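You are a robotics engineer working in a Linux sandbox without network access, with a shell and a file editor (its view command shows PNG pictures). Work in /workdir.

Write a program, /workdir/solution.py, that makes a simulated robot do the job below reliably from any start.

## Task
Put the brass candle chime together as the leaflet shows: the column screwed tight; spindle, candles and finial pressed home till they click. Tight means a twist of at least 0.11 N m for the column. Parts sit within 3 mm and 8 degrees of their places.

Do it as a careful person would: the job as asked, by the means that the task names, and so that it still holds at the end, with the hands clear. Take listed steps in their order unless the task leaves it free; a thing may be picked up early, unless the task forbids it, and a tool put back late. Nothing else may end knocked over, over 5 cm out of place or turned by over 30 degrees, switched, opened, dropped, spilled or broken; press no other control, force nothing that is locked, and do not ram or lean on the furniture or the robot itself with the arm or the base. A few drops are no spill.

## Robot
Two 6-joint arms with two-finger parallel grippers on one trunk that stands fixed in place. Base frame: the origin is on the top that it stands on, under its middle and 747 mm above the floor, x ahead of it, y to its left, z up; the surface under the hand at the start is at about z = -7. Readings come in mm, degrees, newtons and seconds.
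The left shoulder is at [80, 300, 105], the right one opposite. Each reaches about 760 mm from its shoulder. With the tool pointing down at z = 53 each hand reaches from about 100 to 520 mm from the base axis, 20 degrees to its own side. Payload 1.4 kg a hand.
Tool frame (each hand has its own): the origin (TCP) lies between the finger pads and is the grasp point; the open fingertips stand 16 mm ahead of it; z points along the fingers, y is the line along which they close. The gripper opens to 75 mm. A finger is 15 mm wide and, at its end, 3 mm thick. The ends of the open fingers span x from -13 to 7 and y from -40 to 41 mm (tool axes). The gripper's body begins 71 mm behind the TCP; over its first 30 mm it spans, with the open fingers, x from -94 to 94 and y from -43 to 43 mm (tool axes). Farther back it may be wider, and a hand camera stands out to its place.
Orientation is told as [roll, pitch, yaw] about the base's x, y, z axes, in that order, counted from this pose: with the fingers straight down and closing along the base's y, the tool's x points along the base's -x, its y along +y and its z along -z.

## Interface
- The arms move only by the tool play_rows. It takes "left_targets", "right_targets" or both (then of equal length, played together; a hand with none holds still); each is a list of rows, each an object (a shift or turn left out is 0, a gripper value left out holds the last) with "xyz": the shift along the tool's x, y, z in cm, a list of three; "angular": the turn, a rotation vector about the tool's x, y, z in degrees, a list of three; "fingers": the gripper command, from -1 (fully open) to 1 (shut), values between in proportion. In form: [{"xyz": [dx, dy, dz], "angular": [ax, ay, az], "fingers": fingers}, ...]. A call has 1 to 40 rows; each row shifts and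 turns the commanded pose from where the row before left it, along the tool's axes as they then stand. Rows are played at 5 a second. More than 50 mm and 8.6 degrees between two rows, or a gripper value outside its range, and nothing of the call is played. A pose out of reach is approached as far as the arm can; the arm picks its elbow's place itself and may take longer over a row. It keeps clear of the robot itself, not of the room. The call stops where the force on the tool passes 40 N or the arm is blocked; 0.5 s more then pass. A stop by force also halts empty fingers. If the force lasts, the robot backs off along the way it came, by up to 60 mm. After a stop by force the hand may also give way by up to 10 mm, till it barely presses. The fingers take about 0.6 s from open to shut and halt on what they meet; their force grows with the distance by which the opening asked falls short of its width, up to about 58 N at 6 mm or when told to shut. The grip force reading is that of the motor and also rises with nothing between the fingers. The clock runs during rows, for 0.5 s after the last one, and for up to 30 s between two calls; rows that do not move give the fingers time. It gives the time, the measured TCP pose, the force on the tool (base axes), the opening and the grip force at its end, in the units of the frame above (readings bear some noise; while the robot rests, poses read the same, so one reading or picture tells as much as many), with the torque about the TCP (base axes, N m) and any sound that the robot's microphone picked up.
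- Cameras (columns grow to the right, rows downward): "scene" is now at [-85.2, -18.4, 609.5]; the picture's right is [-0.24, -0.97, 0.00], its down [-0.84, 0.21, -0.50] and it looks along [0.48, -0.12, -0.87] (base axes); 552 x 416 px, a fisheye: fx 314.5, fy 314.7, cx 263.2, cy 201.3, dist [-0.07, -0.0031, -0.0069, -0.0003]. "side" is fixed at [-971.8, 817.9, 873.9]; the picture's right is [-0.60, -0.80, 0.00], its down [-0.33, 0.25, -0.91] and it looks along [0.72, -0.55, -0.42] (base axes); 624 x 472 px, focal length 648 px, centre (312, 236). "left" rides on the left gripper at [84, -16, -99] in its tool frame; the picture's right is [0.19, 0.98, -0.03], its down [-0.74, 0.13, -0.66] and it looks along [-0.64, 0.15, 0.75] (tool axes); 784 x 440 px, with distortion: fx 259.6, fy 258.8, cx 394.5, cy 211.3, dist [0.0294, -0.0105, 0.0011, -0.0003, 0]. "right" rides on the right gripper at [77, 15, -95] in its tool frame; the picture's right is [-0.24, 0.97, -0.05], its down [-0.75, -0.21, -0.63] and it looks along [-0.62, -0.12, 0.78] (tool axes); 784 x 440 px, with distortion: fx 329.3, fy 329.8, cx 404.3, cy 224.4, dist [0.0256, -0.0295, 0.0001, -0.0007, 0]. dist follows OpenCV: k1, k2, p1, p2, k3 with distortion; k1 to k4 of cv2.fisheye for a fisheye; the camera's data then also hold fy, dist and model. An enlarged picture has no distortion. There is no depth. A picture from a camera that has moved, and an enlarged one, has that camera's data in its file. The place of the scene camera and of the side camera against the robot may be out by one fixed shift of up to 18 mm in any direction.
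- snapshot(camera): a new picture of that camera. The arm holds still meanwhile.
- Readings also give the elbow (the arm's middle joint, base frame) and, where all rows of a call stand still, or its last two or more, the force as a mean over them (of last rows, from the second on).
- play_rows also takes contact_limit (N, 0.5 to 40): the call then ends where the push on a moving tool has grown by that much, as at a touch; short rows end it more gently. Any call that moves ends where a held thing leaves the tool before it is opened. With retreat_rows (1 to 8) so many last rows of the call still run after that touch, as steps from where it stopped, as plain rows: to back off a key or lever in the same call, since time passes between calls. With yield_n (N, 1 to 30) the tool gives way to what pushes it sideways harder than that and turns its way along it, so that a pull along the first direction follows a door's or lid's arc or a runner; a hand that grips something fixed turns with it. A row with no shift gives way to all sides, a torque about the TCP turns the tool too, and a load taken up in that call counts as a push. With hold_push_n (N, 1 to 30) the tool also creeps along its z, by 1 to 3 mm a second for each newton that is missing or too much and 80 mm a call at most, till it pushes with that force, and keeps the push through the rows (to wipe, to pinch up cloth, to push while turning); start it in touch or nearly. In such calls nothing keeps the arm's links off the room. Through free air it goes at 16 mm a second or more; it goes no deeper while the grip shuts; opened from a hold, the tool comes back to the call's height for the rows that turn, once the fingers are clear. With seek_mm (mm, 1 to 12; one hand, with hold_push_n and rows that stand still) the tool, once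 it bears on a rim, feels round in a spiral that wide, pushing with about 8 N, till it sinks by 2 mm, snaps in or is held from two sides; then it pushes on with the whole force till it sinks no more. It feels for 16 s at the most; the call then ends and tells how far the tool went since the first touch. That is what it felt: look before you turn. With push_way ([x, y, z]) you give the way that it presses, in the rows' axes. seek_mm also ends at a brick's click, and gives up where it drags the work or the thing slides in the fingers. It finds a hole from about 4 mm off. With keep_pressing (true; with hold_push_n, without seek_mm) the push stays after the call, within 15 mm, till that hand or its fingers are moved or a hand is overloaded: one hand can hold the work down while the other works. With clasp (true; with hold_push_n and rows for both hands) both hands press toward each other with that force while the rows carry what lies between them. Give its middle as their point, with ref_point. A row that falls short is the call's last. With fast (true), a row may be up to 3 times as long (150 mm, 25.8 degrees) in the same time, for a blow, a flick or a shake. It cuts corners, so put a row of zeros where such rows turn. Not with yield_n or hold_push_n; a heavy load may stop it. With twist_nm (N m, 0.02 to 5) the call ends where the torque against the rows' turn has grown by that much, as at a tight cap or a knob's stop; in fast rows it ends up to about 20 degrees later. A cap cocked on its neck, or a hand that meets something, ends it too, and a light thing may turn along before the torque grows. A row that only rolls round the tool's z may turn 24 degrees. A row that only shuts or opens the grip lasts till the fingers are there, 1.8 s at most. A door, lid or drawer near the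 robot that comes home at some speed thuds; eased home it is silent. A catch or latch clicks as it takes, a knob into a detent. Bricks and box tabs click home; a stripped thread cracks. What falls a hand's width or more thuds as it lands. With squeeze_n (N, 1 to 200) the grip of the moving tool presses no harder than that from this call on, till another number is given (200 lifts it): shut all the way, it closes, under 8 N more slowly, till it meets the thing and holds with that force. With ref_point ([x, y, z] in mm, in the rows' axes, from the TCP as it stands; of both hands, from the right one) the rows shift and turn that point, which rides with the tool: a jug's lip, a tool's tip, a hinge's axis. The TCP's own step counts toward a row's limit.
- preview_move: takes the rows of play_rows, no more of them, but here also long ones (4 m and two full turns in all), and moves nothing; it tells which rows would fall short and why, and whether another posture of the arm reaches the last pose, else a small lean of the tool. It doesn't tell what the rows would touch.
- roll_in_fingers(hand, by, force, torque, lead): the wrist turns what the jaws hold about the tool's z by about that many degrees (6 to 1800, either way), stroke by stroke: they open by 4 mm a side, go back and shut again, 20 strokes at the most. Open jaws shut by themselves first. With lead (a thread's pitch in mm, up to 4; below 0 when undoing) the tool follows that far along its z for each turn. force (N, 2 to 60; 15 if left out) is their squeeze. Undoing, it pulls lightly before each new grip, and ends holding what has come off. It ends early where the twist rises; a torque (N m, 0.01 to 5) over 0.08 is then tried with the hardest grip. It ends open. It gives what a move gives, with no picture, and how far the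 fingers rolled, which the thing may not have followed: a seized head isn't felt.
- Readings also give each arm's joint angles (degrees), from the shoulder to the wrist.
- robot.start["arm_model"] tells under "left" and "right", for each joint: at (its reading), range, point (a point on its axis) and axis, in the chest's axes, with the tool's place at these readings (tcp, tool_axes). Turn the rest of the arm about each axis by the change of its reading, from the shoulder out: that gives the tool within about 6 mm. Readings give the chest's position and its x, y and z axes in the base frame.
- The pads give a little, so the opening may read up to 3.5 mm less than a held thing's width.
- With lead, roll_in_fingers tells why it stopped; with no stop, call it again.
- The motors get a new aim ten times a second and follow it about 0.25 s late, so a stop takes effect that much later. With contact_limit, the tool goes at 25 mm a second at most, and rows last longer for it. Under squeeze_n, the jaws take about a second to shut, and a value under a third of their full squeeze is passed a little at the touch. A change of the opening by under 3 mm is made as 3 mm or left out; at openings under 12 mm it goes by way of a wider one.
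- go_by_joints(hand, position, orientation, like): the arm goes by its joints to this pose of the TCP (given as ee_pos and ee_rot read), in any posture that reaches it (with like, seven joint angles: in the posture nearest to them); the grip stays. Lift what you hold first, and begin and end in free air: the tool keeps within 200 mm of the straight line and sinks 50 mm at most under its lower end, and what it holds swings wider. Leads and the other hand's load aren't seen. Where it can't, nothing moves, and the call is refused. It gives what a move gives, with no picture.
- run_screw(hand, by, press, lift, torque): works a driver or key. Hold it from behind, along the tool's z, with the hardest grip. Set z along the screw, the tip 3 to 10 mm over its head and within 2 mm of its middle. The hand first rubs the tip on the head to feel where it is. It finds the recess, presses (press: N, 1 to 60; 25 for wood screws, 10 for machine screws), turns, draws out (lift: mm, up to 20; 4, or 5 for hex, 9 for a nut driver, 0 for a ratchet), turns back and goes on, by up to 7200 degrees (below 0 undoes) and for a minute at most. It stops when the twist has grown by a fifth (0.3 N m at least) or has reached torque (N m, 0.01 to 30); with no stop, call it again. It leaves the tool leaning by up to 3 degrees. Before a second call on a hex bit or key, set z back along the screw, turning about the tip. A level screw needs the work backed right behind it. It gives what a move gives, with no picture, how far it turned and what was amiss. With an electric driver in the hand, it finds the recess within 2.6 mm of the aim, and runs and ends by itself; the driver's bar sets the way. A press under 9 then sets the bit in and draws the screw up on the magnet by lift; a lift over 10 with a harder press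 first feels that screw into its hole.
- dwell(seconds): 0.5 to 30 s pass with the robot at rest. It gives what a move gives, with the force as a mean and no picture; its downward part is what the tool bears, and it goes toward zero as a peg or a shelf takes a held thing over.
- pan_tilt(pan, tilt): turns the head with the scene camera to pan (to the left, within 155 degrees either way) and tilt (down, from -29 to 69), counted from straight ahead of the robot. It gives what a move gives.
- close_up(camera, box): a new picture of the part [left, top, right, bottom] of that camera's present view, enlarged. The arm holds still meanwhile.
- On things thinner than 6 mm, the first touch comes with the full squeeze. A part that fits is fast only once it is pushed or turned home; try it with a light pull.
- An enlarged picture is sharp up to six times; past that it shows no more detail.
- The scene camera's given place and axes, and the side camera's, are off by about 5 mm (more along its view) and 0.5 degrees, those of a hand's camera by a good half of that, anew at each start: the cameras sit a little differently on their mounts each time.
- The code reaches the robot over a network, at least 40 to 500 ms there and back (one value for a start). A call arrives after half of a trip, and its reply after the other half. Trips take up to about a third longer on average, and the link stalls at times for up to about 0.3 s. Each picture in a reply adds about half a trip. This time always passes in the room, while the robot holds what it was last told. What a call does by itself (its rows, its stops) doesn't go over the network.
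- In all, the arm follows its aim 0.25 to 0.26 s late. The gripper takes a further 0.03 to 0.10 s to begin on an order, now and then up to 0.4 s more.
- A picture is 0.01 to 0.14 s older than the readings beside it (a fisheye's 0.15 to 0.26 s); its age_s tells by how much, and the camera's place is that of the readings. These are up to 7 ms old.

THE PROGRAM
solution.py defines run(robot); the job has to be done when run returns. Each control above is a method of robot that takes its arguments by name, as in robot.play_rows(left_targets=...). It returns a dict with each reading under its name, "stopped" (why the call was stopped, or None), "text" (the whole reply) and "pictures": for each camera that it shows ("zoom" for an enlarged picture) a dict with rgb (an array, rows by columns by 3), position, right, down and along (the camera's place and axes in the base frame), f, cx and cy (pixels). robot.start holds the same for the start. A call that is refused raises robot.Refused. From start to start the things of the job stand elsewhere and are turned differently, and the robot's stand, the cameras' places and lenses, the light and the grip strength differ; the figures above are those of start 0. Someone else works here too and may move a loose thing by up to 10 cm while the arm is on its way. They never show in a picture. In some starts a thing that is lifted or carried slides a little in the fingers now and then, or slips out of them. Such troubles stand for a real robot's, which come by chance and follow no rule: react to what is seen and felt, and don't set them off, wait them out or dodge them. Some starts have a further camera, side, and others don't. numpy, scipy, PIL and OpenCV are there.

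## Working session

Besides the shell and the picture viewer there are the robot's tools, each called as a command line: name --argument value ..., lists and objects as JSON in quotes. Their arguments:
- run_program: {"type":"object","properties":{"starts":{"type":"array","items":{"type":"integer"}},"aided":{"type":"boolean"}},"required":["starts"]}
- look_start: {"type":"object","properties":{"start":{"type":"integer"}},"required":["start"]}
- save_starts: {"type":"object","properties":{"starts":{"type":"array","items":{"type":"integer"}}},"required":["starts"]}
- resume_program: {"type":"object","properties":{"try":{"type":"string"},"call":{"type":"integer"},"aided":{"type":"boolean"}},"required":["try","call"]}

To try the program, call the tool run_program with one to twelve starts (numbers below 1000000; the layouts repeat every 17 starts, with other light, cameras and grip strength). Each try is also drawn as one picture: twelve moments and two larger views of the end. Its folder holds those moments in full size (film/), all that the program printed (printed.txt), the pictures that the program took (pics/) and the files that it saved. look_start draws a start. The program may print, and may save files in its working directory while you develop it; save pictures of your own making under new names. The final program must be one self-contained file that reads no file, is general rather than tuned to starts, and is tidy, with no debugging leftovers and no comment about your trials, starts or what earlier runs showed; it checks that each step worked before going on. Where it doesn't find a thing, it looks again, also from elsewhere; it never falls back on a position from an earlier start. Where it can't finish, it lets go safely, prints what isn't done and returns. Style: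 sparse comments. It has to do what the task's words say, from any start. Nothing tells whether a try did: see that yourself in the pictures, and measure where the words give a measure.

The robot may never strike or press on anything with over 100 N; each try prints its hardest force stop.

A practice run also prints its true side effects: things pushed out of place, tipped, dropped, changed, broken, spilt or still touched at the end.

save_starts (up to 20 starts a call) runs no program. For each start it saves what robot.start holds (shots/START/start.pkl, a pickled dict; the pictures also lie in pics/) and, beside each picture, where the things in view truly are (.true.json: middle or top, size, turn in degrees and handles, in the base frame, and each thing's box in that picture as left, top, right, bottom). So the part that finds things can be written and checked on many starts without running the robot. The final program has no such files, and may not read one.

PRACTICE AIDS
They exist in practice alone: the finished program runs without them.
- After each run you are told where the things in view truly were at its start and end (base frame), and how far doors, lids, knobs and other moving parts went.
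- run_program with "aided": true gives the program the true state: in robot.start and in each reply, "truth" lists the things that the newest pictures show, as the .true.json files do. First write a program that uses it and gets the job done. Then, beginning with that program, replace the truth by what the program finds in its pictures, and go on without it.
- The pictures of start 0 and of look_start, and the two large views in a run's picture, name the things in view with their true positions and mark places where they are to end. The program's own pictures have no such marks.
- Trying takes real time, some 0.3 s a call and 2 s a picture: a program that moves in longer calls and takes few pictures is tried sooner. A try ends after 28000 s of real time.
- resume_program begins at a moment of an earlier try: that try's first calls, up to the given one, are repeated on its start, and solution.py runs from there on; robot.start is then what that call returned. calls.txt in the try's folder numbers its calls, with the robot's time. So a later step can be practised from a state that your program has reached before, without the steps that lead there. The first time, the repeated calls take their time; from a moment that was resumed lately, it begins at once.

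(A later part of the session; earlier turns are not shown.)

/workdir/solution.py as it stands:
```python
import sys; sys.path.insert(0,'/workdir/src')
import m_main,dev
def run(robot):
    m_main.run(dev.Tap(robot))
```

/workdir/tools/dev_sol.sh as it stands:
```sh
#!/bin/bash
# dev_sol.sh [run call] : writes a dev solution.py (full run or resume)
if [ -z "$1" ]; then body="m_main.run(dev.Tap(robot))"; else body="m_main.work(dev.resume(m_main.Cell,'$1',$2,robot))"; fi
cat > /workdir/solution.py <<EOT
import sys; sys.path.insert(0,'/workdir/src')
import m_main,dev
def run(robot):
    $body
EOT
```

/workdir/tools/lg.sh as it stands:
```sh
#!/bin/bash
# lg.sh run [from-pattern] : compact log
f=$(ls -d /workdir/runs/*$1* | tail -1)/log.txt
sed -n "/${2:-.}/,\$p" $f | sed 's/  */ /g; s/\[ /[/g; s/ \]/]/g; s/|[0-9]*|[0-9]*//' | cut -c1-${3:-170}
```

run_program --starts '[30,33]' --aided true

```text
start 30: the program ran to its end; ended at 439 s after 218 calls; force stops 0; side effects: none; picture: runs/031_start30/film.png
truly, at the start (base frame, mm): chime base middle [365.0, -6.0, 46.0], turned -30.0 degrees; boat carousel middle [238.0, -296.0, 44.0], turned 51.0 degrees; fan wheel middle [359.0, -323.0, 16.0], turned -30.0 degrees; bell middle [191.0, 245.0, 11.0], turned 80.0 degrees; bell middle [463.0, 133.0, 19.0], turned -131.0 degrees; column middle [143.0, -151.0, 8.0], turned 6.0 degrees; spindle middle [413.0, -196.0, 61.0], turned -92.0 degrees; finial middle [326.0, -420.0, 6.0], turned -103.0 degrees; chime candle middle [339.0, 277.0, 46.0], turned -128.0 degrees; chime candle middle [417.0, 256.0, 46.0], turned 29.0 degrees; chime candle middle [322.0, 168.0, 46.0], turned -174.0 degrees; chime candle middle [388.0, 147.0, 46.0],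 turned 23.0 degrees; brass parts board middle [335.0, -273.0, 8.0], turned -92.0 degrees; candle board middle [402.0, 190.0, 8.0], turned -108.0 degrees; yellow napkin middle [459.0, 615.0, 11.0], its own corners [[353.0, 680.0, 0.0], [373.0, 588.0, -4.0], [497.0, 510.0, -1.0], [500.0, 666.0, 0.0]], 33% lying open; leaflet middle [617.0, -22.0, 128.0], turned -97.0 degrees
truly, at the end (base frame, mm): chime base middle [366.0, -7.0, 46.0], turned -30.0 degrees; boat carousel middle [238.0, -296.0, 44.0], turned 51.0 degrees; fan wheel middle [359.0, -323.0, 16.0], turned -30.0 degrees; bell middle [191.0, 245.0, 11.0], turned 80.0 degrees; bell middle [463.0, 133.0, 19.0], turned -131.0 degrees; column middle [366.0, -7.0, 54.0], turned 118.0 degrees; spindle middle [413.0, -196.0, 61.0], turned -92.0 degrees; finial middle [326.0, -420.0, 6.0], turned -103.0 degrees; chime candle middle [339.0, 277.0, 46.0], turned -128.0 degrees; chime candle middle [417.0, 256.0, 46.0], turned 29.0 degrees; chime candle middle [322.0, 168.0, 46.0], turned -174.0 degrees; chime candle middle [388.0, 147.0, 46.0], turned 23.0 degrees; candle board middle [402.0, 190.0, 8.0], turned -108.0 degrees; leaflet middle [617.0, -22.0, 128.0], turned -97.0 degrees; brass parts board middle [335.0, -273.0, 8.0], turned -92.0 degrees; yellow napkin middle [459.0, 615.0, 11.0], its own corners [[353.0, 680.0, 0.0], [373.0, 588.0, -4.0], [497.0, 510.0, -1.0], [500.0, 666.0, 0.0]], 33% lying open
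Setback: there is too little room round the column
Setback: the left arm fell short
Setback: the left arm fell short
Setback: the left arm fell short
Setback: the right arm fell short
Setback: the right arm fell short
Setback: the fingers did not get round the column
Setback: the fingers did not get round the column
Not fitted: column, spindle, bell, bell, candle, candle, candle, candle, carousel, fan wheel, finial

start 33: the program ran to its end; ended at 912 s after 483 calls; force stops 0; side effects: none; picture: runs/031_start33/film.png
truly, at the start (base frame, mm): chime base middle [351.0, -75.0, 44.0], turned -160.0 degrees; boat carousel middle [210.0, -314.0, 42.0], turned 15.0 degrees; fan wheel middle [324.0, -432.0, 14.0], turned -38.0 degrees; bell middle [387.0, 155.0, 17.0], turned -117.0 degrees; bell middle [418.0, 68.0, 9.0], turned 153.0 degrees; column middle [136.0, -168.0, 6.0], turned -99.0 degrees; spindle middle [371.0, -294.0, 59.0], turned 23.0 degrees; finial middle [274.0, -201.0, 3.0], turned -138.0 degrees; chime candle middle [213.0, 207.0, 45.0], turned -75.0 degrees; chime candle middle [283.0, 206.0, 45.0], turned 86.0 degrees; chime candle middle [206.0, 138.0, 45.0], turned -97.0 degrees; chime candle middle [293.0, 100.0, 45.0], turned 96.0 degrees; brass parts board middle [291.0, -366.0, 6.0], turned -94.0 degrees; candle board middle [282.0, 161.0, 6.0], turned -91.0 degrees; yellow napkin middle [360.0, 556.0, 10.0], its own corners [[248.0, 610.0, -2.0], [277.0, 520.0, -5.0], [408.0, 455.0, -3.0], [396.0, 611.0, -2.0]], 33% lying open; leaflet middle [570.0, -52.0, 127.0], turned -98.0 degrees
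truly, at the end (base frame, mm): chime base middle [339.0, -73.0, 44.0], turned -69.0 degrees; boat carousel middle [210.0, -314.0, 42.0], turned 15.0 degrees; fan wheel middle [324.0, -432.0, 14.0], turned -38.0 degrees; bell middle [387.0, 155.0, 17.0], turned -117.0 degrees; bell middle [418.0, 68.0, 9.0], turned 153.0 degrees; column middle [339.0, -73.0, 49.0], turned 159.0 degrees; spindle middle [371.0, -294.0, 59.0], turned 23.0 degrees; finial middle [274.0, -201.0, 3.0], turned -138.0 degrees; chime candle middle [213.0, 207.0, 45.0], turned -75.0 degrees; chime candle middle [283.0, 206.0, 45.0], turned 86.0 degrees; chime candle middle [206.0, 138.0, 45.0], turned -97.0 degrees; chime candle middle [293.0, 100.0, 45.0], turned 96.0 degrees; leaflet middle [570.0, -52.0, 127.0], turned -98.0 degrees; candle board middle [282.0, 161.0, 6.0], turned -91.0 degrees; brass parts board middle [291.0, -366.0, 6.0], turned -94.0 degrees; yellow napkin middle [360.0, 556.0, 10.0], its own corners [[248.0, 610.0, -2.0], [277.0, 520.0, -5.0], [408.0, 455.0, -3.0], [396.0, 611.0, -2.0]], 33% lying open
Setback: the column is not tight yet
Setback: the column is not tight yet
Setback: the column is not tight yet
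Setback: something has been moved
Setback: the column is not tight yet
Setback: the column is not tight yet
Setback: the column is not tight yet
Setback: the column is not tight yet
Not fitted: column, spindle, bell, bell, candle, candle, candle, candle, carousel, fan wheel, finial
```

```bash
cd /workdir; for s in 30 33; do echo == $s; tools/lg.sh 031_start$s . 200 | grep -E "PLAN|RELOC|SETBACK|>>|lowered|seated|screwed|tightened|stands"; done
```

```text
== 30
64 RELOCATE column left -72 [181.82 -120.82 8.86] [-0.28 0.96 0.02]
68 SETBACK there is too little room round the column
69 >> play_rows None [left hand out of reach, approached as far as the arm can: row 3 (row 3: the arm would meet the other arm; short by 3.0 mm and 0.0 degrees)]
69 SETBACK the left arm fell short
70 >> play_rows None [left hand out of reach, approached as far as the arm can: row 3 (row 3: the arm would meet the other arm; short by 5.0 mm and 0.0 degrees)]
70 SETBACK the left arm fell short
77 PLAN column 10.02 left -54 15 [0 0] off [-0.7 -0.7 0.2] tilt 89/89
85 >> play_rows None [left hand out of reach, approached as far as the arm can: row 4 (row 4: the arm would meet the robot's body; short by 5.0 mm and 0.0 degrees)]
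85 SETBACK the left arm fell short
92 PLAN column 14.34 right -72 15 [0 0] off [-0.4 -0.8 -1.1] tilt 88/88
122 lowered [-0.62 -0.82 23.46] [-0.4 -0.6 0.] true r1 h26 y116 t0
127 lowered [-1.34 -1.92 23.63] [-1.1 0.7 0.] true r2 h26 y116 t1
143 lowered [0.19 -1.94 23.65] [-0.5 -1.5 -0.4] true r1 h26 y116 t1
163 lowered [0.45 -0.73 19.39] [-0.2 -0.7 -1.4] true r1 h21 y116 t0
166 seated [-0.19 0.23 14.25] true r0 h16 y118 t0
175 >> play_rows None [right hand out of reach, approached as far as the arm can: row 20 (row 20: joint 4 at its end (1 is at the shoulder); short by 5.0 mm and 2.0 degrees)]
175 SETBACK the right arm fell short
176 >> play_rows None [right hand out of reach, approached as far as the arm can: row 2 (row 2: joint 4 at its end (1 is at the shoulder); short by 6.0 mm and 0.0 degrees)]
176 SETBACK the right arm fell short
197 SETBACK the fingers did not get round the column
218 SETBACK the fingers did not get round the column
== 33
66 PLAN column 4.53 left -46 15 [0 0] off [0.1 -0.1 1.6] tilt 89/89
115 lowered [0.06 -1.48 23.19] [0.5 -1. -0.7] true r1 h26 y65 t1
134 lowered [-1.29 -1. 19.09] [-1.4 0.7 -1.9] true r0 h22 y66 t0
137 seated [0.11 -0.79 13.64] true r0 h16 y66 t0
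158 >> play_rows stopped in row 7 (right hand): the torque grew by the amount asked; the commanded pose is now the measured one [stopped in row 7 (right hand): the torque grew by the amount asked; the
159 tightened [0.11 -0.17 0.05] true r0 h16 y26 t0
173 >> play_rows stopped in row 27 (right hand): the torque grew by the amount asked; the commanded pose is now the measured one [stopped in row 27 (right hand): the torque grew by the amount asked; t
174 tightened [0.04 0.04 -0.01] true r0 h14 y171 t0
196 >> play_rows stopped in row 9 (right hand): the torque grew by the amount asked; the commanded pose is now the measured one [stopped in row 9 (right hand): the torque grew by the amount asked; the
197 tightened [0.07 -0.03 0.1] true r0 h12 y75 t0
203 >> play_rows stopped in row 3 (right hand): the torque grew by the amount asked; the commanded pose is now the measured one [stopped in row 3 (right hand): the torque grew by the amount asked; the
204 tightened [-0.03 0.07 0.13] true r0 h12 y72 t0
209 >> play_rows stopped in row 3 (right hand): the torque grew by the amount asked; the commanded pose is now the measured one [stopped in row 3 (right hand): the torque grew by the amount asked; the
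210 tightened [0.1 -0.09 0.17] true r0 h12 y69 t0
215 >> play_rows stopped in row 3 (right hand): the torque grew by the amount asked; the commanded pose is now the measured one [stopped in row 3 (right hand): the torque grew by the amount asked; the
216 tightened [0.11 -0.11 0.14] true r0 h12 y68 t0
222 >> play_rows stopped in row 4 (right hand): the torque grew by the amount asked; the commanded pose is now the measured one [stopped in row 4 (right hand): the torque grew by the amount asked; the
223 tightened [0.1 -0.13 0.18] true r0 h12 y69 t0
228 >> play_rows stopped in row 3 (right hand): the torque grew by the amount asked; the commanded pose is now the measured one [stopped in row 3 (right hand): the torque grew by the amount asked; the
229 tightened [0.19 -0.2 0.17] true r0 h12 y70 t0
234 >> play_rows stopped in row 3 (right hand): the torque grew by the amount asked; the commanded pose is now the measured one [stopped in row 3 (right hand): the torque grew by the amount asked; the
235 tightened [0.14 -0.16 0.15] true r0 h12 y68 t0
241 screwed False 10.32 true r0 h12 y68 t0
241 SETBACK the column is not tight yet
257 >> play_rows stopped in row 3 (right hand): the torque grew by the amount asked; the commanded pose is now the measured one [stopped in row 3 (right hand): the torque grew by the amount asked; the
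258 tightened [0.23 -0.45 0.09] true r0 h12 y38 t0
263 >> play_rows stopped in row 3 (right hand): the torque grew by the amount asked; the commanded pose is now the measured one [stopped in row 3 (right hand): the torque grew by the amount asked; the
264 tightened [0.17 -0.15 0.2] true r0 h12 y36 t0
271 screwed False 10.43 true r0 h12 y35 t0
271 SETBACK the column is not tight yet
296 >> play_rows stopped in row 3 (right hand): the torque grew by the amount asked; the commanded pose is now the measured one [stopped in row 3 (right hand): the torque grew by the amount asked; the
297 tightened [0.36 -0.24 0.19] true r0 h12 y-5 t0
302 >> play_rows stopped in row 3 (right hand): the torque grew by the amount asked; the commanded pose is now the measured one [stopped in row 3 (right hand): the torque grew by the amount asked; the
303 tightened [0.24 -0.47 0.03] true r0 h12 y-4 t0
313 >> play_rows stopped in row 4 (right hand): the held thing left the tool; the commanded pose is now the measured one [stopped in row 4 (right hand): the held thing left the tool; the commanded pos
314 tightened [-0.08 -0.01 0.03] true r0 h12 y-86 t0
320 screwed False 10.31 true r0 h12 y-85 t0
320 SETBACK the column is not tight yet
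327 SETBACK something has been moved
352 >> play_rows stopped in row 3 (right hand): the torque grew by the amount asked; the commanded pose is now the measured one [stopped in row 3 (right hand): the torque grew by the amount asked; the
353 tightened [0.21 -0.25 0.2] true r0 h12 y-116 t0
358 >> play_rows stopped in row 3 (right hand): the torque grew by the amount asked; the commanded pose is now the measured one [stopped in row 3 (right hand): the torque grew by the amount asked; the
359 tightened [0.21 -0.36 0.08] true r0 h12 y-117 t0
366 screwed False 10.82 true r0 h12 y-117 t0
366 SETBACK the column is not tight yet
388 >> play_rows stopped in row 21 (right hand): the held thing left the tool; the commanded pose is now the measured one [stopped in row 21 (right hand): the held thing left the tool; the commanded p
389 tightened [0. -0.01 0.03] true r0 h12 y-128 t0
394 >> play_rows stopped in row 3 (right hand): the torque grew by the amount asked; the commanded pose is now the measured one [stopped in row 3 (right hand): the torque grew by the amount asked; the
395 tightened [0.21 -0.34 0.16] true r0 h12 y-129 t0
400 >> play_rows stopped in row 3 (right hand): the torque grew by the amount asked; the commanded pose is now the measured one [stopped in row 3 (right hand): the torque grew by the amount asked; the
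401 tightened [0.1 -0.08 0.18] true r0 h12 y-127 t0
408 screwed False 10.54 true r0 h12 y-127 t0
408 SETBACK the column is not tight yet
432 >> play_rows stopped in row 3 (right hand): the torque grew by the amount asked; the commanded pose is now the measured one [stopped in row 3 (right hand): the torque grew by the amount asked; the
433 tightened [-0.04 0.1 0.13] true r0 h12 y-160 t0
438 >> play_rows stopped in row 3 (right hand): the torque grew by the amount asked; the commanded pose is now the measured one [stopped in row 3 (right hand): the torque grew by the amount asked; the
439 tightened [0.26 -0.22 0.2] true r0 h12 y-158 t0
446 screwed False 10.34 true r0 h12 y-158 t0
446 SETBACK the column is not tight yet
469 >> play_rows stopped in row 3 (right hand): the torque grew by the amount asked; the commanded pose is now the measured one [stopped in row 3 (right hand): the torque grew by the amount asked; the
470 tightened [0.04 0.1 0.17] true r0 h12 y159 t0
475 >> play_rows stopped in row 3 (right hand): the torque grew by the amount asked; the commanded pose is now the measured one [stopped in row 3 (right hand): the torque grew by the amount asked; the
476 tightened [0.13 0.01 0.16] true r0 h12 y159 t0
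483 screwed False 10.34 true r0 h12 y159 t0
483 SETBACK the column is not tight yet
```

```bash
cd /workdir && ls && wc -l src/* && cat tools/dev_sol.sh tools/lg.sh && cat src/c_parts.py
```

```text
exp
pics
runs
shots
solution.py
src
start0
tools
v
      0 src/__pycache__
    112 src/a_geom.py
    128 src/b_shape.py
    151 src/c_parts.py
    120 src/d_view.py
     86 src/dev.py
    258 src/e_belief.py
    276 src/f_arm.py
    132 src/g_space.py
     54 src/h_find.py
    281 src/i_cell.py
    133 src/j_plan.py
    124 src/k_work.py
    170 src/l_fit.py
    124 src/m_main.py
   2149 totalwc: src/__pycache__: Is a directory
```

```bash
cd /workdir && cat src/a_geom.py src/b_shape.py
```

```text
"""Puts the brass candle chime together with two arms, guided by their cameras and the head's."""
import itertools
import math
from dataclasses import dataclass
from functools import cached_property

import cv2
import numpy as np
from scipy import ndimage
from scipy.linalg import block_diag
from scipy.sparse.csgraph import dijkstra
from scipy.spatial import ConvexHull, cKDTree
from scipy.spatial.transform import Rotation

X, Y, UP = np.eye(3)
RAD = math.pi / 180
norm = np.linalg.norm


# ---------------------------------------------------------------- geometry

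def unit(v):
    v = np.asarray(v, float)
    return v / np.maximum(norm(v, axis=-1, keepdims=True), 1e-12)


def rot(vector):
    return cv2.Rodrigues(np.asarray(vector, float))[0]


def rotvec(R):
    return Rotation.from_matrix(R).as_rotvec()


def pose(R=None, p=(0, 0, 0)):
    T = np.eye(4)
    if R is not None:
        T[:3, :3] = R
    T[:3, 3] = p
    return T


def spin(axis, degrees):
    a = np.asarray(degrees, float) * RAD
    T = np.zeros((*a.shape, 4, 4))
    i, j = (axis + 1) % 3, (axis + 2) % 3
    T[..., axis, axis] = T[..., 3, 3] = 1
    T[..., i, i] = T[..., j, j] = np.cos(a)
    T[..., j, i] = np.sin(a)
    T[..., i, j] = -T[..., j, i]
    return T


def inv(T):
    return pose(T[:3, :3].T, -T[:3, :3].T @ T[:3, 3])


def apply(T, points):
    return np.asarray(points, float) @ T[:3, :3].T + T[:3, 3]


def shifted(T, shift):
    return pose(T[:3, :3], T[:3, 3] + shift)


def nudged(T, step):
    """T shifted by step[:3] and turned about its own origin by step[3:], both in base axes."""
    return pose(rot(step[3:]) @ T[:3, :3], T[:3, 3] + step[:3])


def offset(T, origin):
    return np.r_[T[:3, 3] - origin[:3, 3], rotvec(T[:3, :3] @ origin[:3, :3].T)]


def line(a, b, step):
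    gap = offset(b, a)
    count = int(max(norm(gap[:3]), 150 * norm(gap[3:])) / step) + 1
    return np.array([nudged(a, gap * (k + 1) / count) for k in range(count)])


def angle(a, b):
    return math.degrees(math.acos(np.clip(unit(a) @ unit(b), -1, 1)))


def swing(a, b):
    """The least turn that takes direction a to b."""
    return rot(unit(np.cross(a, b)) * angle(a, b) * RAD)


def backed(T, distance):
    return T @ pose(p=-distance * UP)


def raised(T, height):
    return pose(p=height * UP) @ T


def realigned(T, true):
    """The pose true, turned about its own axis to be as like T as may be."""
    return pose(swing(T[:3, 2], true[:3, 2]) @ T[:3, :3], true[:3, 3])


def frame(z, x=X):
    z = unit(z)
    if norm(np.cross(z, x)) < 1e-3:
        x = np.roll(z, 1) * (1, -1, 1) + 0.1 * Y
    y = unit(np.cross(z, x))
    return np.column_stack([np.cross(y, z), y, z])


def heading(degrees):
    return np.array([math.cos(degrees * RAD), math.sin(degrees * RAD), 0.0])
from a_geom import *  # DEV


# ---------------------------------------------------------------- solids and their outlines

def hull(points):
    planes = ConvexHull(np.asarray(points, float)).equations
    return np.unique(planes.round(5), axis=0)


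def box(x, y, z):
    return np.array(list(itertools.product(x, y, z)), float)


def ring(radius, z, count):
    a = (np.arange(count) + 0.5) * 2 * math.pi / count
    return np.column_stack([radius * np.cos(a), radius * np.sin(a), np.full(count, float(z))])


def between(a, b, step):
    count = max(1, round(norm(np.subtract(b, a)) / step))
    return np.linspace(a, b, 2 * count + 1)[1::2]


def thinned(points, size):
    return points[np.unique(np.round(points / size), axis=0, return_index=True)[1]]


class Shape:
    """A solid of turned profiles [(x, y, [(r, z), ...])], flat polygons, convex blocks and bare edges."""

    def __init__(self, lathes=(), plates=(), blocks=(), wires=(), step=1.5):
        edges, sides, cones, skin = [np.zeros((0, 14))], [], [], []
        for x, y, profile in lathes:
            profile, at = np.array(profile, float), np.array([x, y, 0.0])
            along = unit(np.diff(profile, axis=0))
            out = along[:, ::-1] * (1, -1)
            for a, b, n in zip(profile, profile[1:], out):
                for r, z in between(a, b, 1.5 * step):
                    skin.append(at + ring(r, z, int(4 + 3 * r / step)))
                if b[1] > a[1]:
                    cones.append([x, y, *a, *b])
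                    sides += [[x, y, *p, *n, way] for p in between(a, b, step) for way in (1, -1)]
            for (r, z), n1, n2, ahead in zip(profile[1:], out, out[1:], along[1:]):
                radial = ring(1, 0, int(np.clip(2 * math.pi * r / step, 12, 90)))
                flags = np.tile([ahead @ n1 < 0, n1 @ n2 < 0.65], (len(radial), 1))
                edges.append(np.hstack([at + r * radial + z * UP, np.cross(UP, radial),
                                        n1[0] * radial + n1[1] * UP, n2[0] * radial + n2[1] * UP, flags]))
        self.blocks = [hull(b) for b in blocks]
        self.corners = np.vstack([np.zeros((0, 3)), *blocks])
        for corners, planes in zip(blocks, self.blocks):
            chords = np.vstack([corners] + [between(a, b, 12) for a, b in itertools.combinations(corners, 2)])
            skin.append(thinned(chords[(chords @ planes[:, :3].T + planes[:, 3]).max(1) > -1], 14))
        for corners in plates:
            corners = np.array(corners, float)
            middle = corners.mean(0)
            face = unit(np.cross(corners[0] - middle, corners[1] - middle))
            self.blocks.append(hull(np.vstack([corners + 0.1 * face, corners - 0.1 * face])))
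            for a, b in zip(corners, np.roll(corners, -1, 0)):
                out = 0.001 * unit(np.cross(b - a, face))
                rim = between(a, b, step)
                edges.append([[*p, *unit(b - a), *(out + face), *(out - face), 1, 1] for p in rim])
                skin += [middle + share * (rim[::2] - middle) for share in (0.5, 0.9)] + [[a]]
        for a, b in itertools.chain(*map(itertools.pairwise, wires)):
            across, _, along = frame(np.subtract(b, a)).T
            edges.append([[*p, *along, *across, *-across, 1, 1] for p in between(a, b, step)])
        self.edges, self.sides = np.vstack(edges), np.reshape(sides, (-1, 7))
        skin = np.vstack([self.corners, self.edges[:, :3], *skin])
        self.cones, self.skin = np.reshape(cones, (-1, 6)), thinned(skin, 2 + 1.5 * step)
        self.middle = (skin.min(0) + skin.max(0)) / 2
        self.radius = norm(skin - self.middle, axis=1).max()
        self.cage = box(*zip(skin.min(0), skin.max(0)))

    @cached_property
    def faces(self):
        most = max(len(b) for b in self.blocks)
        return np.stack([np.resize(b, (most, 4)) for b in self.blocks], 1).astype(np.float32)

    def distance(self, points):
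        """No more than each point's distance from the blocks; below 0 inside."""
        faces = self.faces.reshape(-1, 4)
        heights = faces[:, :3] @ points.T.astype(np.float32) + faces[:, 3:]
        return heights.reshape(*self.faces.shape[:2], -1).max(0).min(0)

    def hides(self, points, eye):
        """Which of the points this solid hides from the eye."""
        hidden = np.zeros(len(points), bool)
        d = eye - points
        t = np.clip(((self.middle - points) * d).sum(1) / (d * d).sum(1), 0, 1)
        near = np.flatnonzero(norm(points + t[:, None] * d - self.middle, axis=1) < self.radius)
        if not len(near):
            return hidden
        p, d = points[near], d[near] + 1e-7
        if len(self.cones):
            x, y, r0, z0, r1, z1 = self.cones.T
            ta, tb = (z0 - p[:, 2:]) / d[:, 2:], (z1 - p[:, 2:]) / d[:, 2:]
            first, last = np.maximum(np.minimum(ta, tb), 0), np.minimum(np.maximum(ta, tb), 1)
            slope = (r1 - r0) / (z1 - z0)
            px, py, r, dr = p[:, :1] - x, p[:, 1:2] - y, r0 + slope * (p[:, 2:] - z0), slope * d[:, 2:]
            a = d[:, :1] ** 2 + d[:, 1:2] ** 2 - dr * dr
            b, c = px * d[:, :1] + py * d[:, 1:2] - r * dr, px * px + py * py - r * r
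            t = np.where(a > 0, np.clip(-b / a, first, last), np.where(a * (first + last) + 2 * b > 0, first, last))
            hidden[near] = ((first < last) & ((a * t + 2 * b) * t + c < 0)).any(1)
        for planes in self.blocks:
            if (planes @ (*eye, 1)).max() < 0:
                continue
            rate = d @ planes[:, :3].T
            t = -(p @ planes[:, :3].T + planes[:, 3]) / rate
            hidden[near] |= np.where(rate < 0, t, 0).max(1, initial=0) < np.where(rate > 0, t, 1).min(1, initial=1)
        return hidden

    def outline(self, eye):
        """Points on the edges that the eye sees: place, tangent, outward normal, whether on the rim."""
        e = self.edges
        sight = eye - e[:, :3]
        f1, f2 = (sight * e[:, 6:9]).sum(1) > 0, (sight * e[:, 9:12]).sum(1) > 0
        rim = (e[:, 12] > 0) & (f1 != f2)
        keep = rim | (e[:, 13] > 0) & f1 & f2
        e, rim = e[keep], rim[keep]
        x, y, r, z, nr, nz, way = self.sides.T
        cos = (nr * r - nz * (eye[2] - z)) / (nr * np.hypot(eye[0] - x, eye[1] - y) + 1e-9)
        a = np.arctan2(eye[1] - y, eye[0] - x) + way * np.arccos(np.clip(cos, -1, 1))
        c, s = np.cos(a), np.sin(a)
        side = np.column_stack([x + r * c, y + r * s, z, -nz * c, -nz * s, nr, nr * c, nr * s, nz])[abs(cos) < 0.98]
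        found = np.vstack([np.hstack([e[:, :6], unit(e[:, 6:9] + e[:, 9:12])]), side])
        rim = np.r_[rim, np.ones(len(side), bool)]
        seen = ~self.hides(found[:, :3] + 0.12 * found[:, 6:], eye)
        return found[seen, :3], found[seen, 3:6], found[seen, 6:], rim[seen]
```

```bash
cd /workdir && cat tools/dev_sol.sh tools/lg.sh; cat src/c_parts.py
```

```text
#!/bin/bash
# dev_sol.sh [run call] : writes a dev solution.py (full run or resume)
if [ -z "$1" ]; then body="m_main.run(dev.Tap(robot))"; else body="m_main.work(dev.resume(m_main.Cell,'$1',$2,robot))"; fi
cat > /workdir/solution.py <<EOT
import sys; sys.path.insert(0,'/workdir/src')
import m_main,dev
def run(robot):
    $body
EOT
#!/bin/bash
# lg.sh run [from-pattern] : compact log
f=$(ls -d /workdir/runs/*$1* | tail -1)/log.txt
sed -n "/${2:-.}/,\$p" $f | sed 's/  */ /g; s/\[ /[/g; s/ \]/]/g; s/|[0-9]*|[0-9]*//' | cut -c1-${3:-170}
from b_shape import *  # DEV


# ---------------------------------------------------------------- the kit

POSTS = [(54, 0), (-54, 0)]
CUPS = [tuple(62.2 * heading(a)[:2]) for a in (45, 135, 225, 315)]
PLATE_Z, STUD_Z, CUP_Z, SHOULDER_Z, PIN_Z = 8.3, 25, 26.1, 84, 100
BOARD_Z = 8


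def turned(*profile):
    return [(0, 0, profile)]


def around(corners, count):
    return [np.array(corners) @ rot(UP * 2 * math.pi * k / count).T for k in range(count)]


def holder(x, y, radius, top=24):
    return x, y, [(radius + 2, BOARD_Z), (radius, BOARD_Z), (radius, top), (0, top)]


def board(x, y, holders):
    return Shape(holders, wires=[box((x, -x), (y, -y), [BOARD_Z])[[0, 1, 3, 2, 0]]], step=4)


@dataclass(eq=False)
class Kind:
    """A sort of thing; heights count along its axis from its lower end."""
    name: str
    colour: str
    shape: Shape
    period: float = 0       # turn about the axis after which it looks the same; 0 if round
    rests: tuple = (0,)     # tilts in which it may lie, the likeliest first
    mouth: float = 0        # height at which it meets its mate
    bands: tuple = ()       # where to grip: height, lowest height for the fingertips, width
    weight: float = 0.2     # newtons

    @property
    def flat(self):
        return self.shape.radius > 90

    def lean(self, T):
        """By about how many degrees the edge of a board may tip it; what stands tall would fall over."""
        width, _, height = np.ptp(self.shape.cage, axis=0)
        return 0.01 if self.flat else 1 if height * abs(T[2, 2]) > 3 * width else 260 / self.shape.radius

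    def attitudes(self, tilt):
        step = np.clip(420 / self.shape.radius, 2.5, 15)
        yaws = np.arange(0, 360 if tilt % 180 else self.period or 1, step)
        rolls = {0, self.period / 2} if tilt % 180 else {0}
        return [spin(2, yaw) @ spin(1, tilt) @ spin(2, roll) @ pose(p=-self.shape.middle)
                for yaw in yaws for roll in rolls]


BASE = Kind('base', 'brass', Shape(
    turned((0, 0), (82, 0), (82, 6), (79.2, PLATE_Z), (0, PLATE_Z))
    + turned((4, PLATE_Z), (3, PLATE_Z), (3, 23.6), (2, STUD_Z), (0, STUD_Z))
    + [(*p, [(9, PLATE_Z), (7, PLATE_Z), (4, 18.3), (4, SHOULDER_Z), (2, SHOULDER_Z), (2, 96.6), (0.6, PIN_Z),
             (0, PIN_Z)]) for p in POSTS]
    + [(*p, [(12, PLATE_Z), (16, 11), (9.4, 11), (9.4, CUP_Z), (6.2, CUP_Z), (6.2, 11)]) for p in CUPS],
    step=2), period=180)
COLUMN = Kind('column', 'brass', Shape(turned(
    (3.3, 3), (3.3, 0), (12, 0), (12, 15), (11.2, 15), (6, 24), (7.75, 35), (5.9, 45), (10, 52), (12.3, 52),
    (12.3, 67), (7.5, 67), (7.5, 85), (2.6, 85), (2.6, 82))),
    rests=(89, 0, 180), bands=((77, 69.5, 15), (59.5, 30, 24.6)), weight=2.1)
SPINDLE = Kind('spindle', 'grey', Shape(turned(
    (0, 0), (1.1, 0), (2.5, 3), (2.5, 18), (7, 18), (7, 32), (2.5, 32), (2.5, 111), (1.1, 114), (0, 114))),
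    rests=(0, 93), bands=((27, 20.5, 14),))
BELL = Kind('bell', 'grey', Shape(turned(
    (0, 0), (19, 0), (18.3, 4), (14.2, 12), (9.7, 15), (6, 17), (6, 30), (2.3, 30), (2.3, 27)), step=1),
    rests=(0, 115, 180), mouth=16, bands=((25.5, 19.5, 12),))
CANDLE = Kind('candle', 'red', Shape(turned(
    (0, 0), (4.6, 0), (6, 2), (6, 72.8), (1.6, 79.8), (0.6, 79.8), (0.6, 85), (0, 85))),
    rests=(0, 90), bands=((62, 40, 12),))
CAROUSEL = Kind('carousel', 'brass', Shape(
    turned((0, 36), (36, 36), (36, 37), (6, 37), (6, 80), (2.9, 80), (2.9, 77))
    + [(*30 * heading(a)[:2], [(0, 0), (2.4, 0), (2.4, 5.7), (1, 8), (1, 36)]) for a in (60, 180, 300)],
    around([(29, -8, 37), (29, 8, 37), (29, 12.4, 43), (29, 0, 62), (29, -12.4, 43)], 3)),
    period=120, rests=(0, 123, 85), mouth=36, bands=((70, 55, 12),))
FAN = Kind('fan wheel', 'brass', Shape(
    turned((2.8, 3), (2.8, 0), (8, 0), (8, 24), (2.8, 24), (2.8, 21)),
    around(np.array([(8, -2.4, 0), (57.5, -17.4, 0), (60.7, -16.3, 0), (65.3, -3, 0), (65.3, 3, 0), (60.7, 16.3, 0),
                     (57.5, 17.4, 0), (8, 2.4, 0)]) @ rot(X * 19.6 * RAD).T + 7.8 * UP, 8), step=2),
    period=45, bands=((19.5, 13.5, 16),))
FINIAL = Kind('finial', 'brass', Shape(turned(
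    (2.8, 3), (2.8, 0), (8, 0), (8, 12), (5, 12), (9.4, 17.2), (9.3, 22.7), (6.4, 25.8), (2.9, 29), (1, 36),
    (0, 36)), step=1), rests=(85, 0), bands=((19, 5, 18.8),))
CANDLE_BOARD = Kind('candle board', 'wood', board(90, 110, [holder(x, y, 13) for x in (-45, 45) for y in (-70, 0)]),
                    period=360)
PARTS_BOARD = Kind('parts board', 'wood', board(130, 120, [holder(-80, 70, 11), holder(-80, 0, 2.5, 17)]), period=360)
LEAFLET = Kind('leaflet', 'grey', Shape(
    plates=[[(0, -210, 5), (0, 210, 5), (150, 210, 265), (150, -210, 265)]], step=8), period=360)


@dataclass(eq=False)
class Seat:
    """A part's place on the base; heights are those of its lower end."""
    kind: Kind
    place: tuple
    meet: float             # where it first touches its mate
    home: float
    finish: str

    def pose(self, height=None):
        return pose(p=(*self.place, self.home if height is None else height))


STEPS = [[Seat(COLUMN, (0, 0), STUD_Z, 12, 'screw')],
         [Seat(SPINDLE, (0, 0), 97, 79, 'press')],
         [Seat(BELL, p, 84, 68, 'hang') for p in POSTS],
         [Seat(CANDLE, p, CUP_Z, 10, 'press') for p in CUPS],
         [Seat(CAROUSEL, (0, 0), 157, 75, 'hang')],
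         [Seat(FAN, (0, 0), 193, 155, 'hang')],
         [Seat(FINIAL, (0, 0), 193, 180, 'press')]]


# ---------------------------------------------------------------- the robot's build

JOINTS = [((0, 0, 0), 2), ((20, 0, 0), 1), ((0, 0, 264), 1), ((245, 0, 60), 1), ((74, 0, 0), 2), ((0, 0, 0), 0)]
FLANGE = pose(rot(Y * math.pi / 2), (166.3, 0, -44))
MASSES = np.array([0, 1.47, 0.98, 0.47, 0.4, 0.6])
MASS_CENTRES = np.array([(0, 0, 0), (0, 0, 132), (122, 0, 54), (60, 0, 55), (35, 0, 0), (90, 0, -8)])
STIFFNESS = np.array([80, 80, 80, 10, 10, 10]) * RAD     # N m for each degree that a joint lags
FULL_OPENING = 75


def drum(a, b, radius):
    rim = ring(radius * 1.05, 0, 8) @ frame(np.subtract(b, a)).T
    return np.vstack([rim + a, rim + b])


LINK_BLOCKS = [
    [drum((0, 0, -105), (0, 0, 0), 42), drum((20, -42, 0), (20, 42, 0), 36)],
    [box((-28, 28), (-36, 36), (0, 264)), drum((0, -42, 264), (0, 42, 264), 36)],
    [drum((0, 0, 0), (60, 0, 55), 38), box((50, 245), (-32, 32), (35, 85)), drum((245, -36, 60), (245, 36, 60), 32)],
    [box((0, 45), (-38, 38), (-20, 85)), drum((72, 0, 35), (72, 0, 100), 32)],
    [drum((-32, 0, 0), (78, 0, 0), 30)]]
FINGER_BLOCKS = [
    np.array([(x, y, z) for z, back, thick in section for x in (back, 5.5) for y in (0, thick)], float)
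    for section in ([(16, -9, 2.5), (-14, -37, 7.5)], [(-14, -37, 7.5), (-42, -66, 19)],
                    [(-42, -66, 19), (-58, -98, 25), (-71, -98, 25)])]
JAW_EDGE = np.array([(-15.5, 0, 3.5), (-5.3, 0, 15.2), (5.5, 0, 15.3), (5.5, 3.1, 15.6), (5.5, 6.1, -4)])
OPEN_JAWS = Kind('jaws', 'black', Shape(
    wires=[(JAW_EDGE + FULL_OPENING / 2 * Y) * (1, way, 1) for way in (1, -1)], step=0.8))
PALM_BLOCK = box((-98, 7), (-48, 48), (-92, -66))
FIXED = Shape(blocks=[box((18, 102), (180, 402), (-10, 2)), box((18, 102), (-402, -180), (-10, 2)),
                      drum((0, 0, -10), (0, 0, 55), 54), drum((0, 0, 50), (-70, 0, 330), 34)])
GUARDED = Shape(blocks=[np.vstack([ring(r, z, 10) + (64, way * y, 0) for y in (248, 350)
                                   for r, z in ((80, -10), (78, 15), (68, 45), (40, 70))]) for way in (1, -1)])
```

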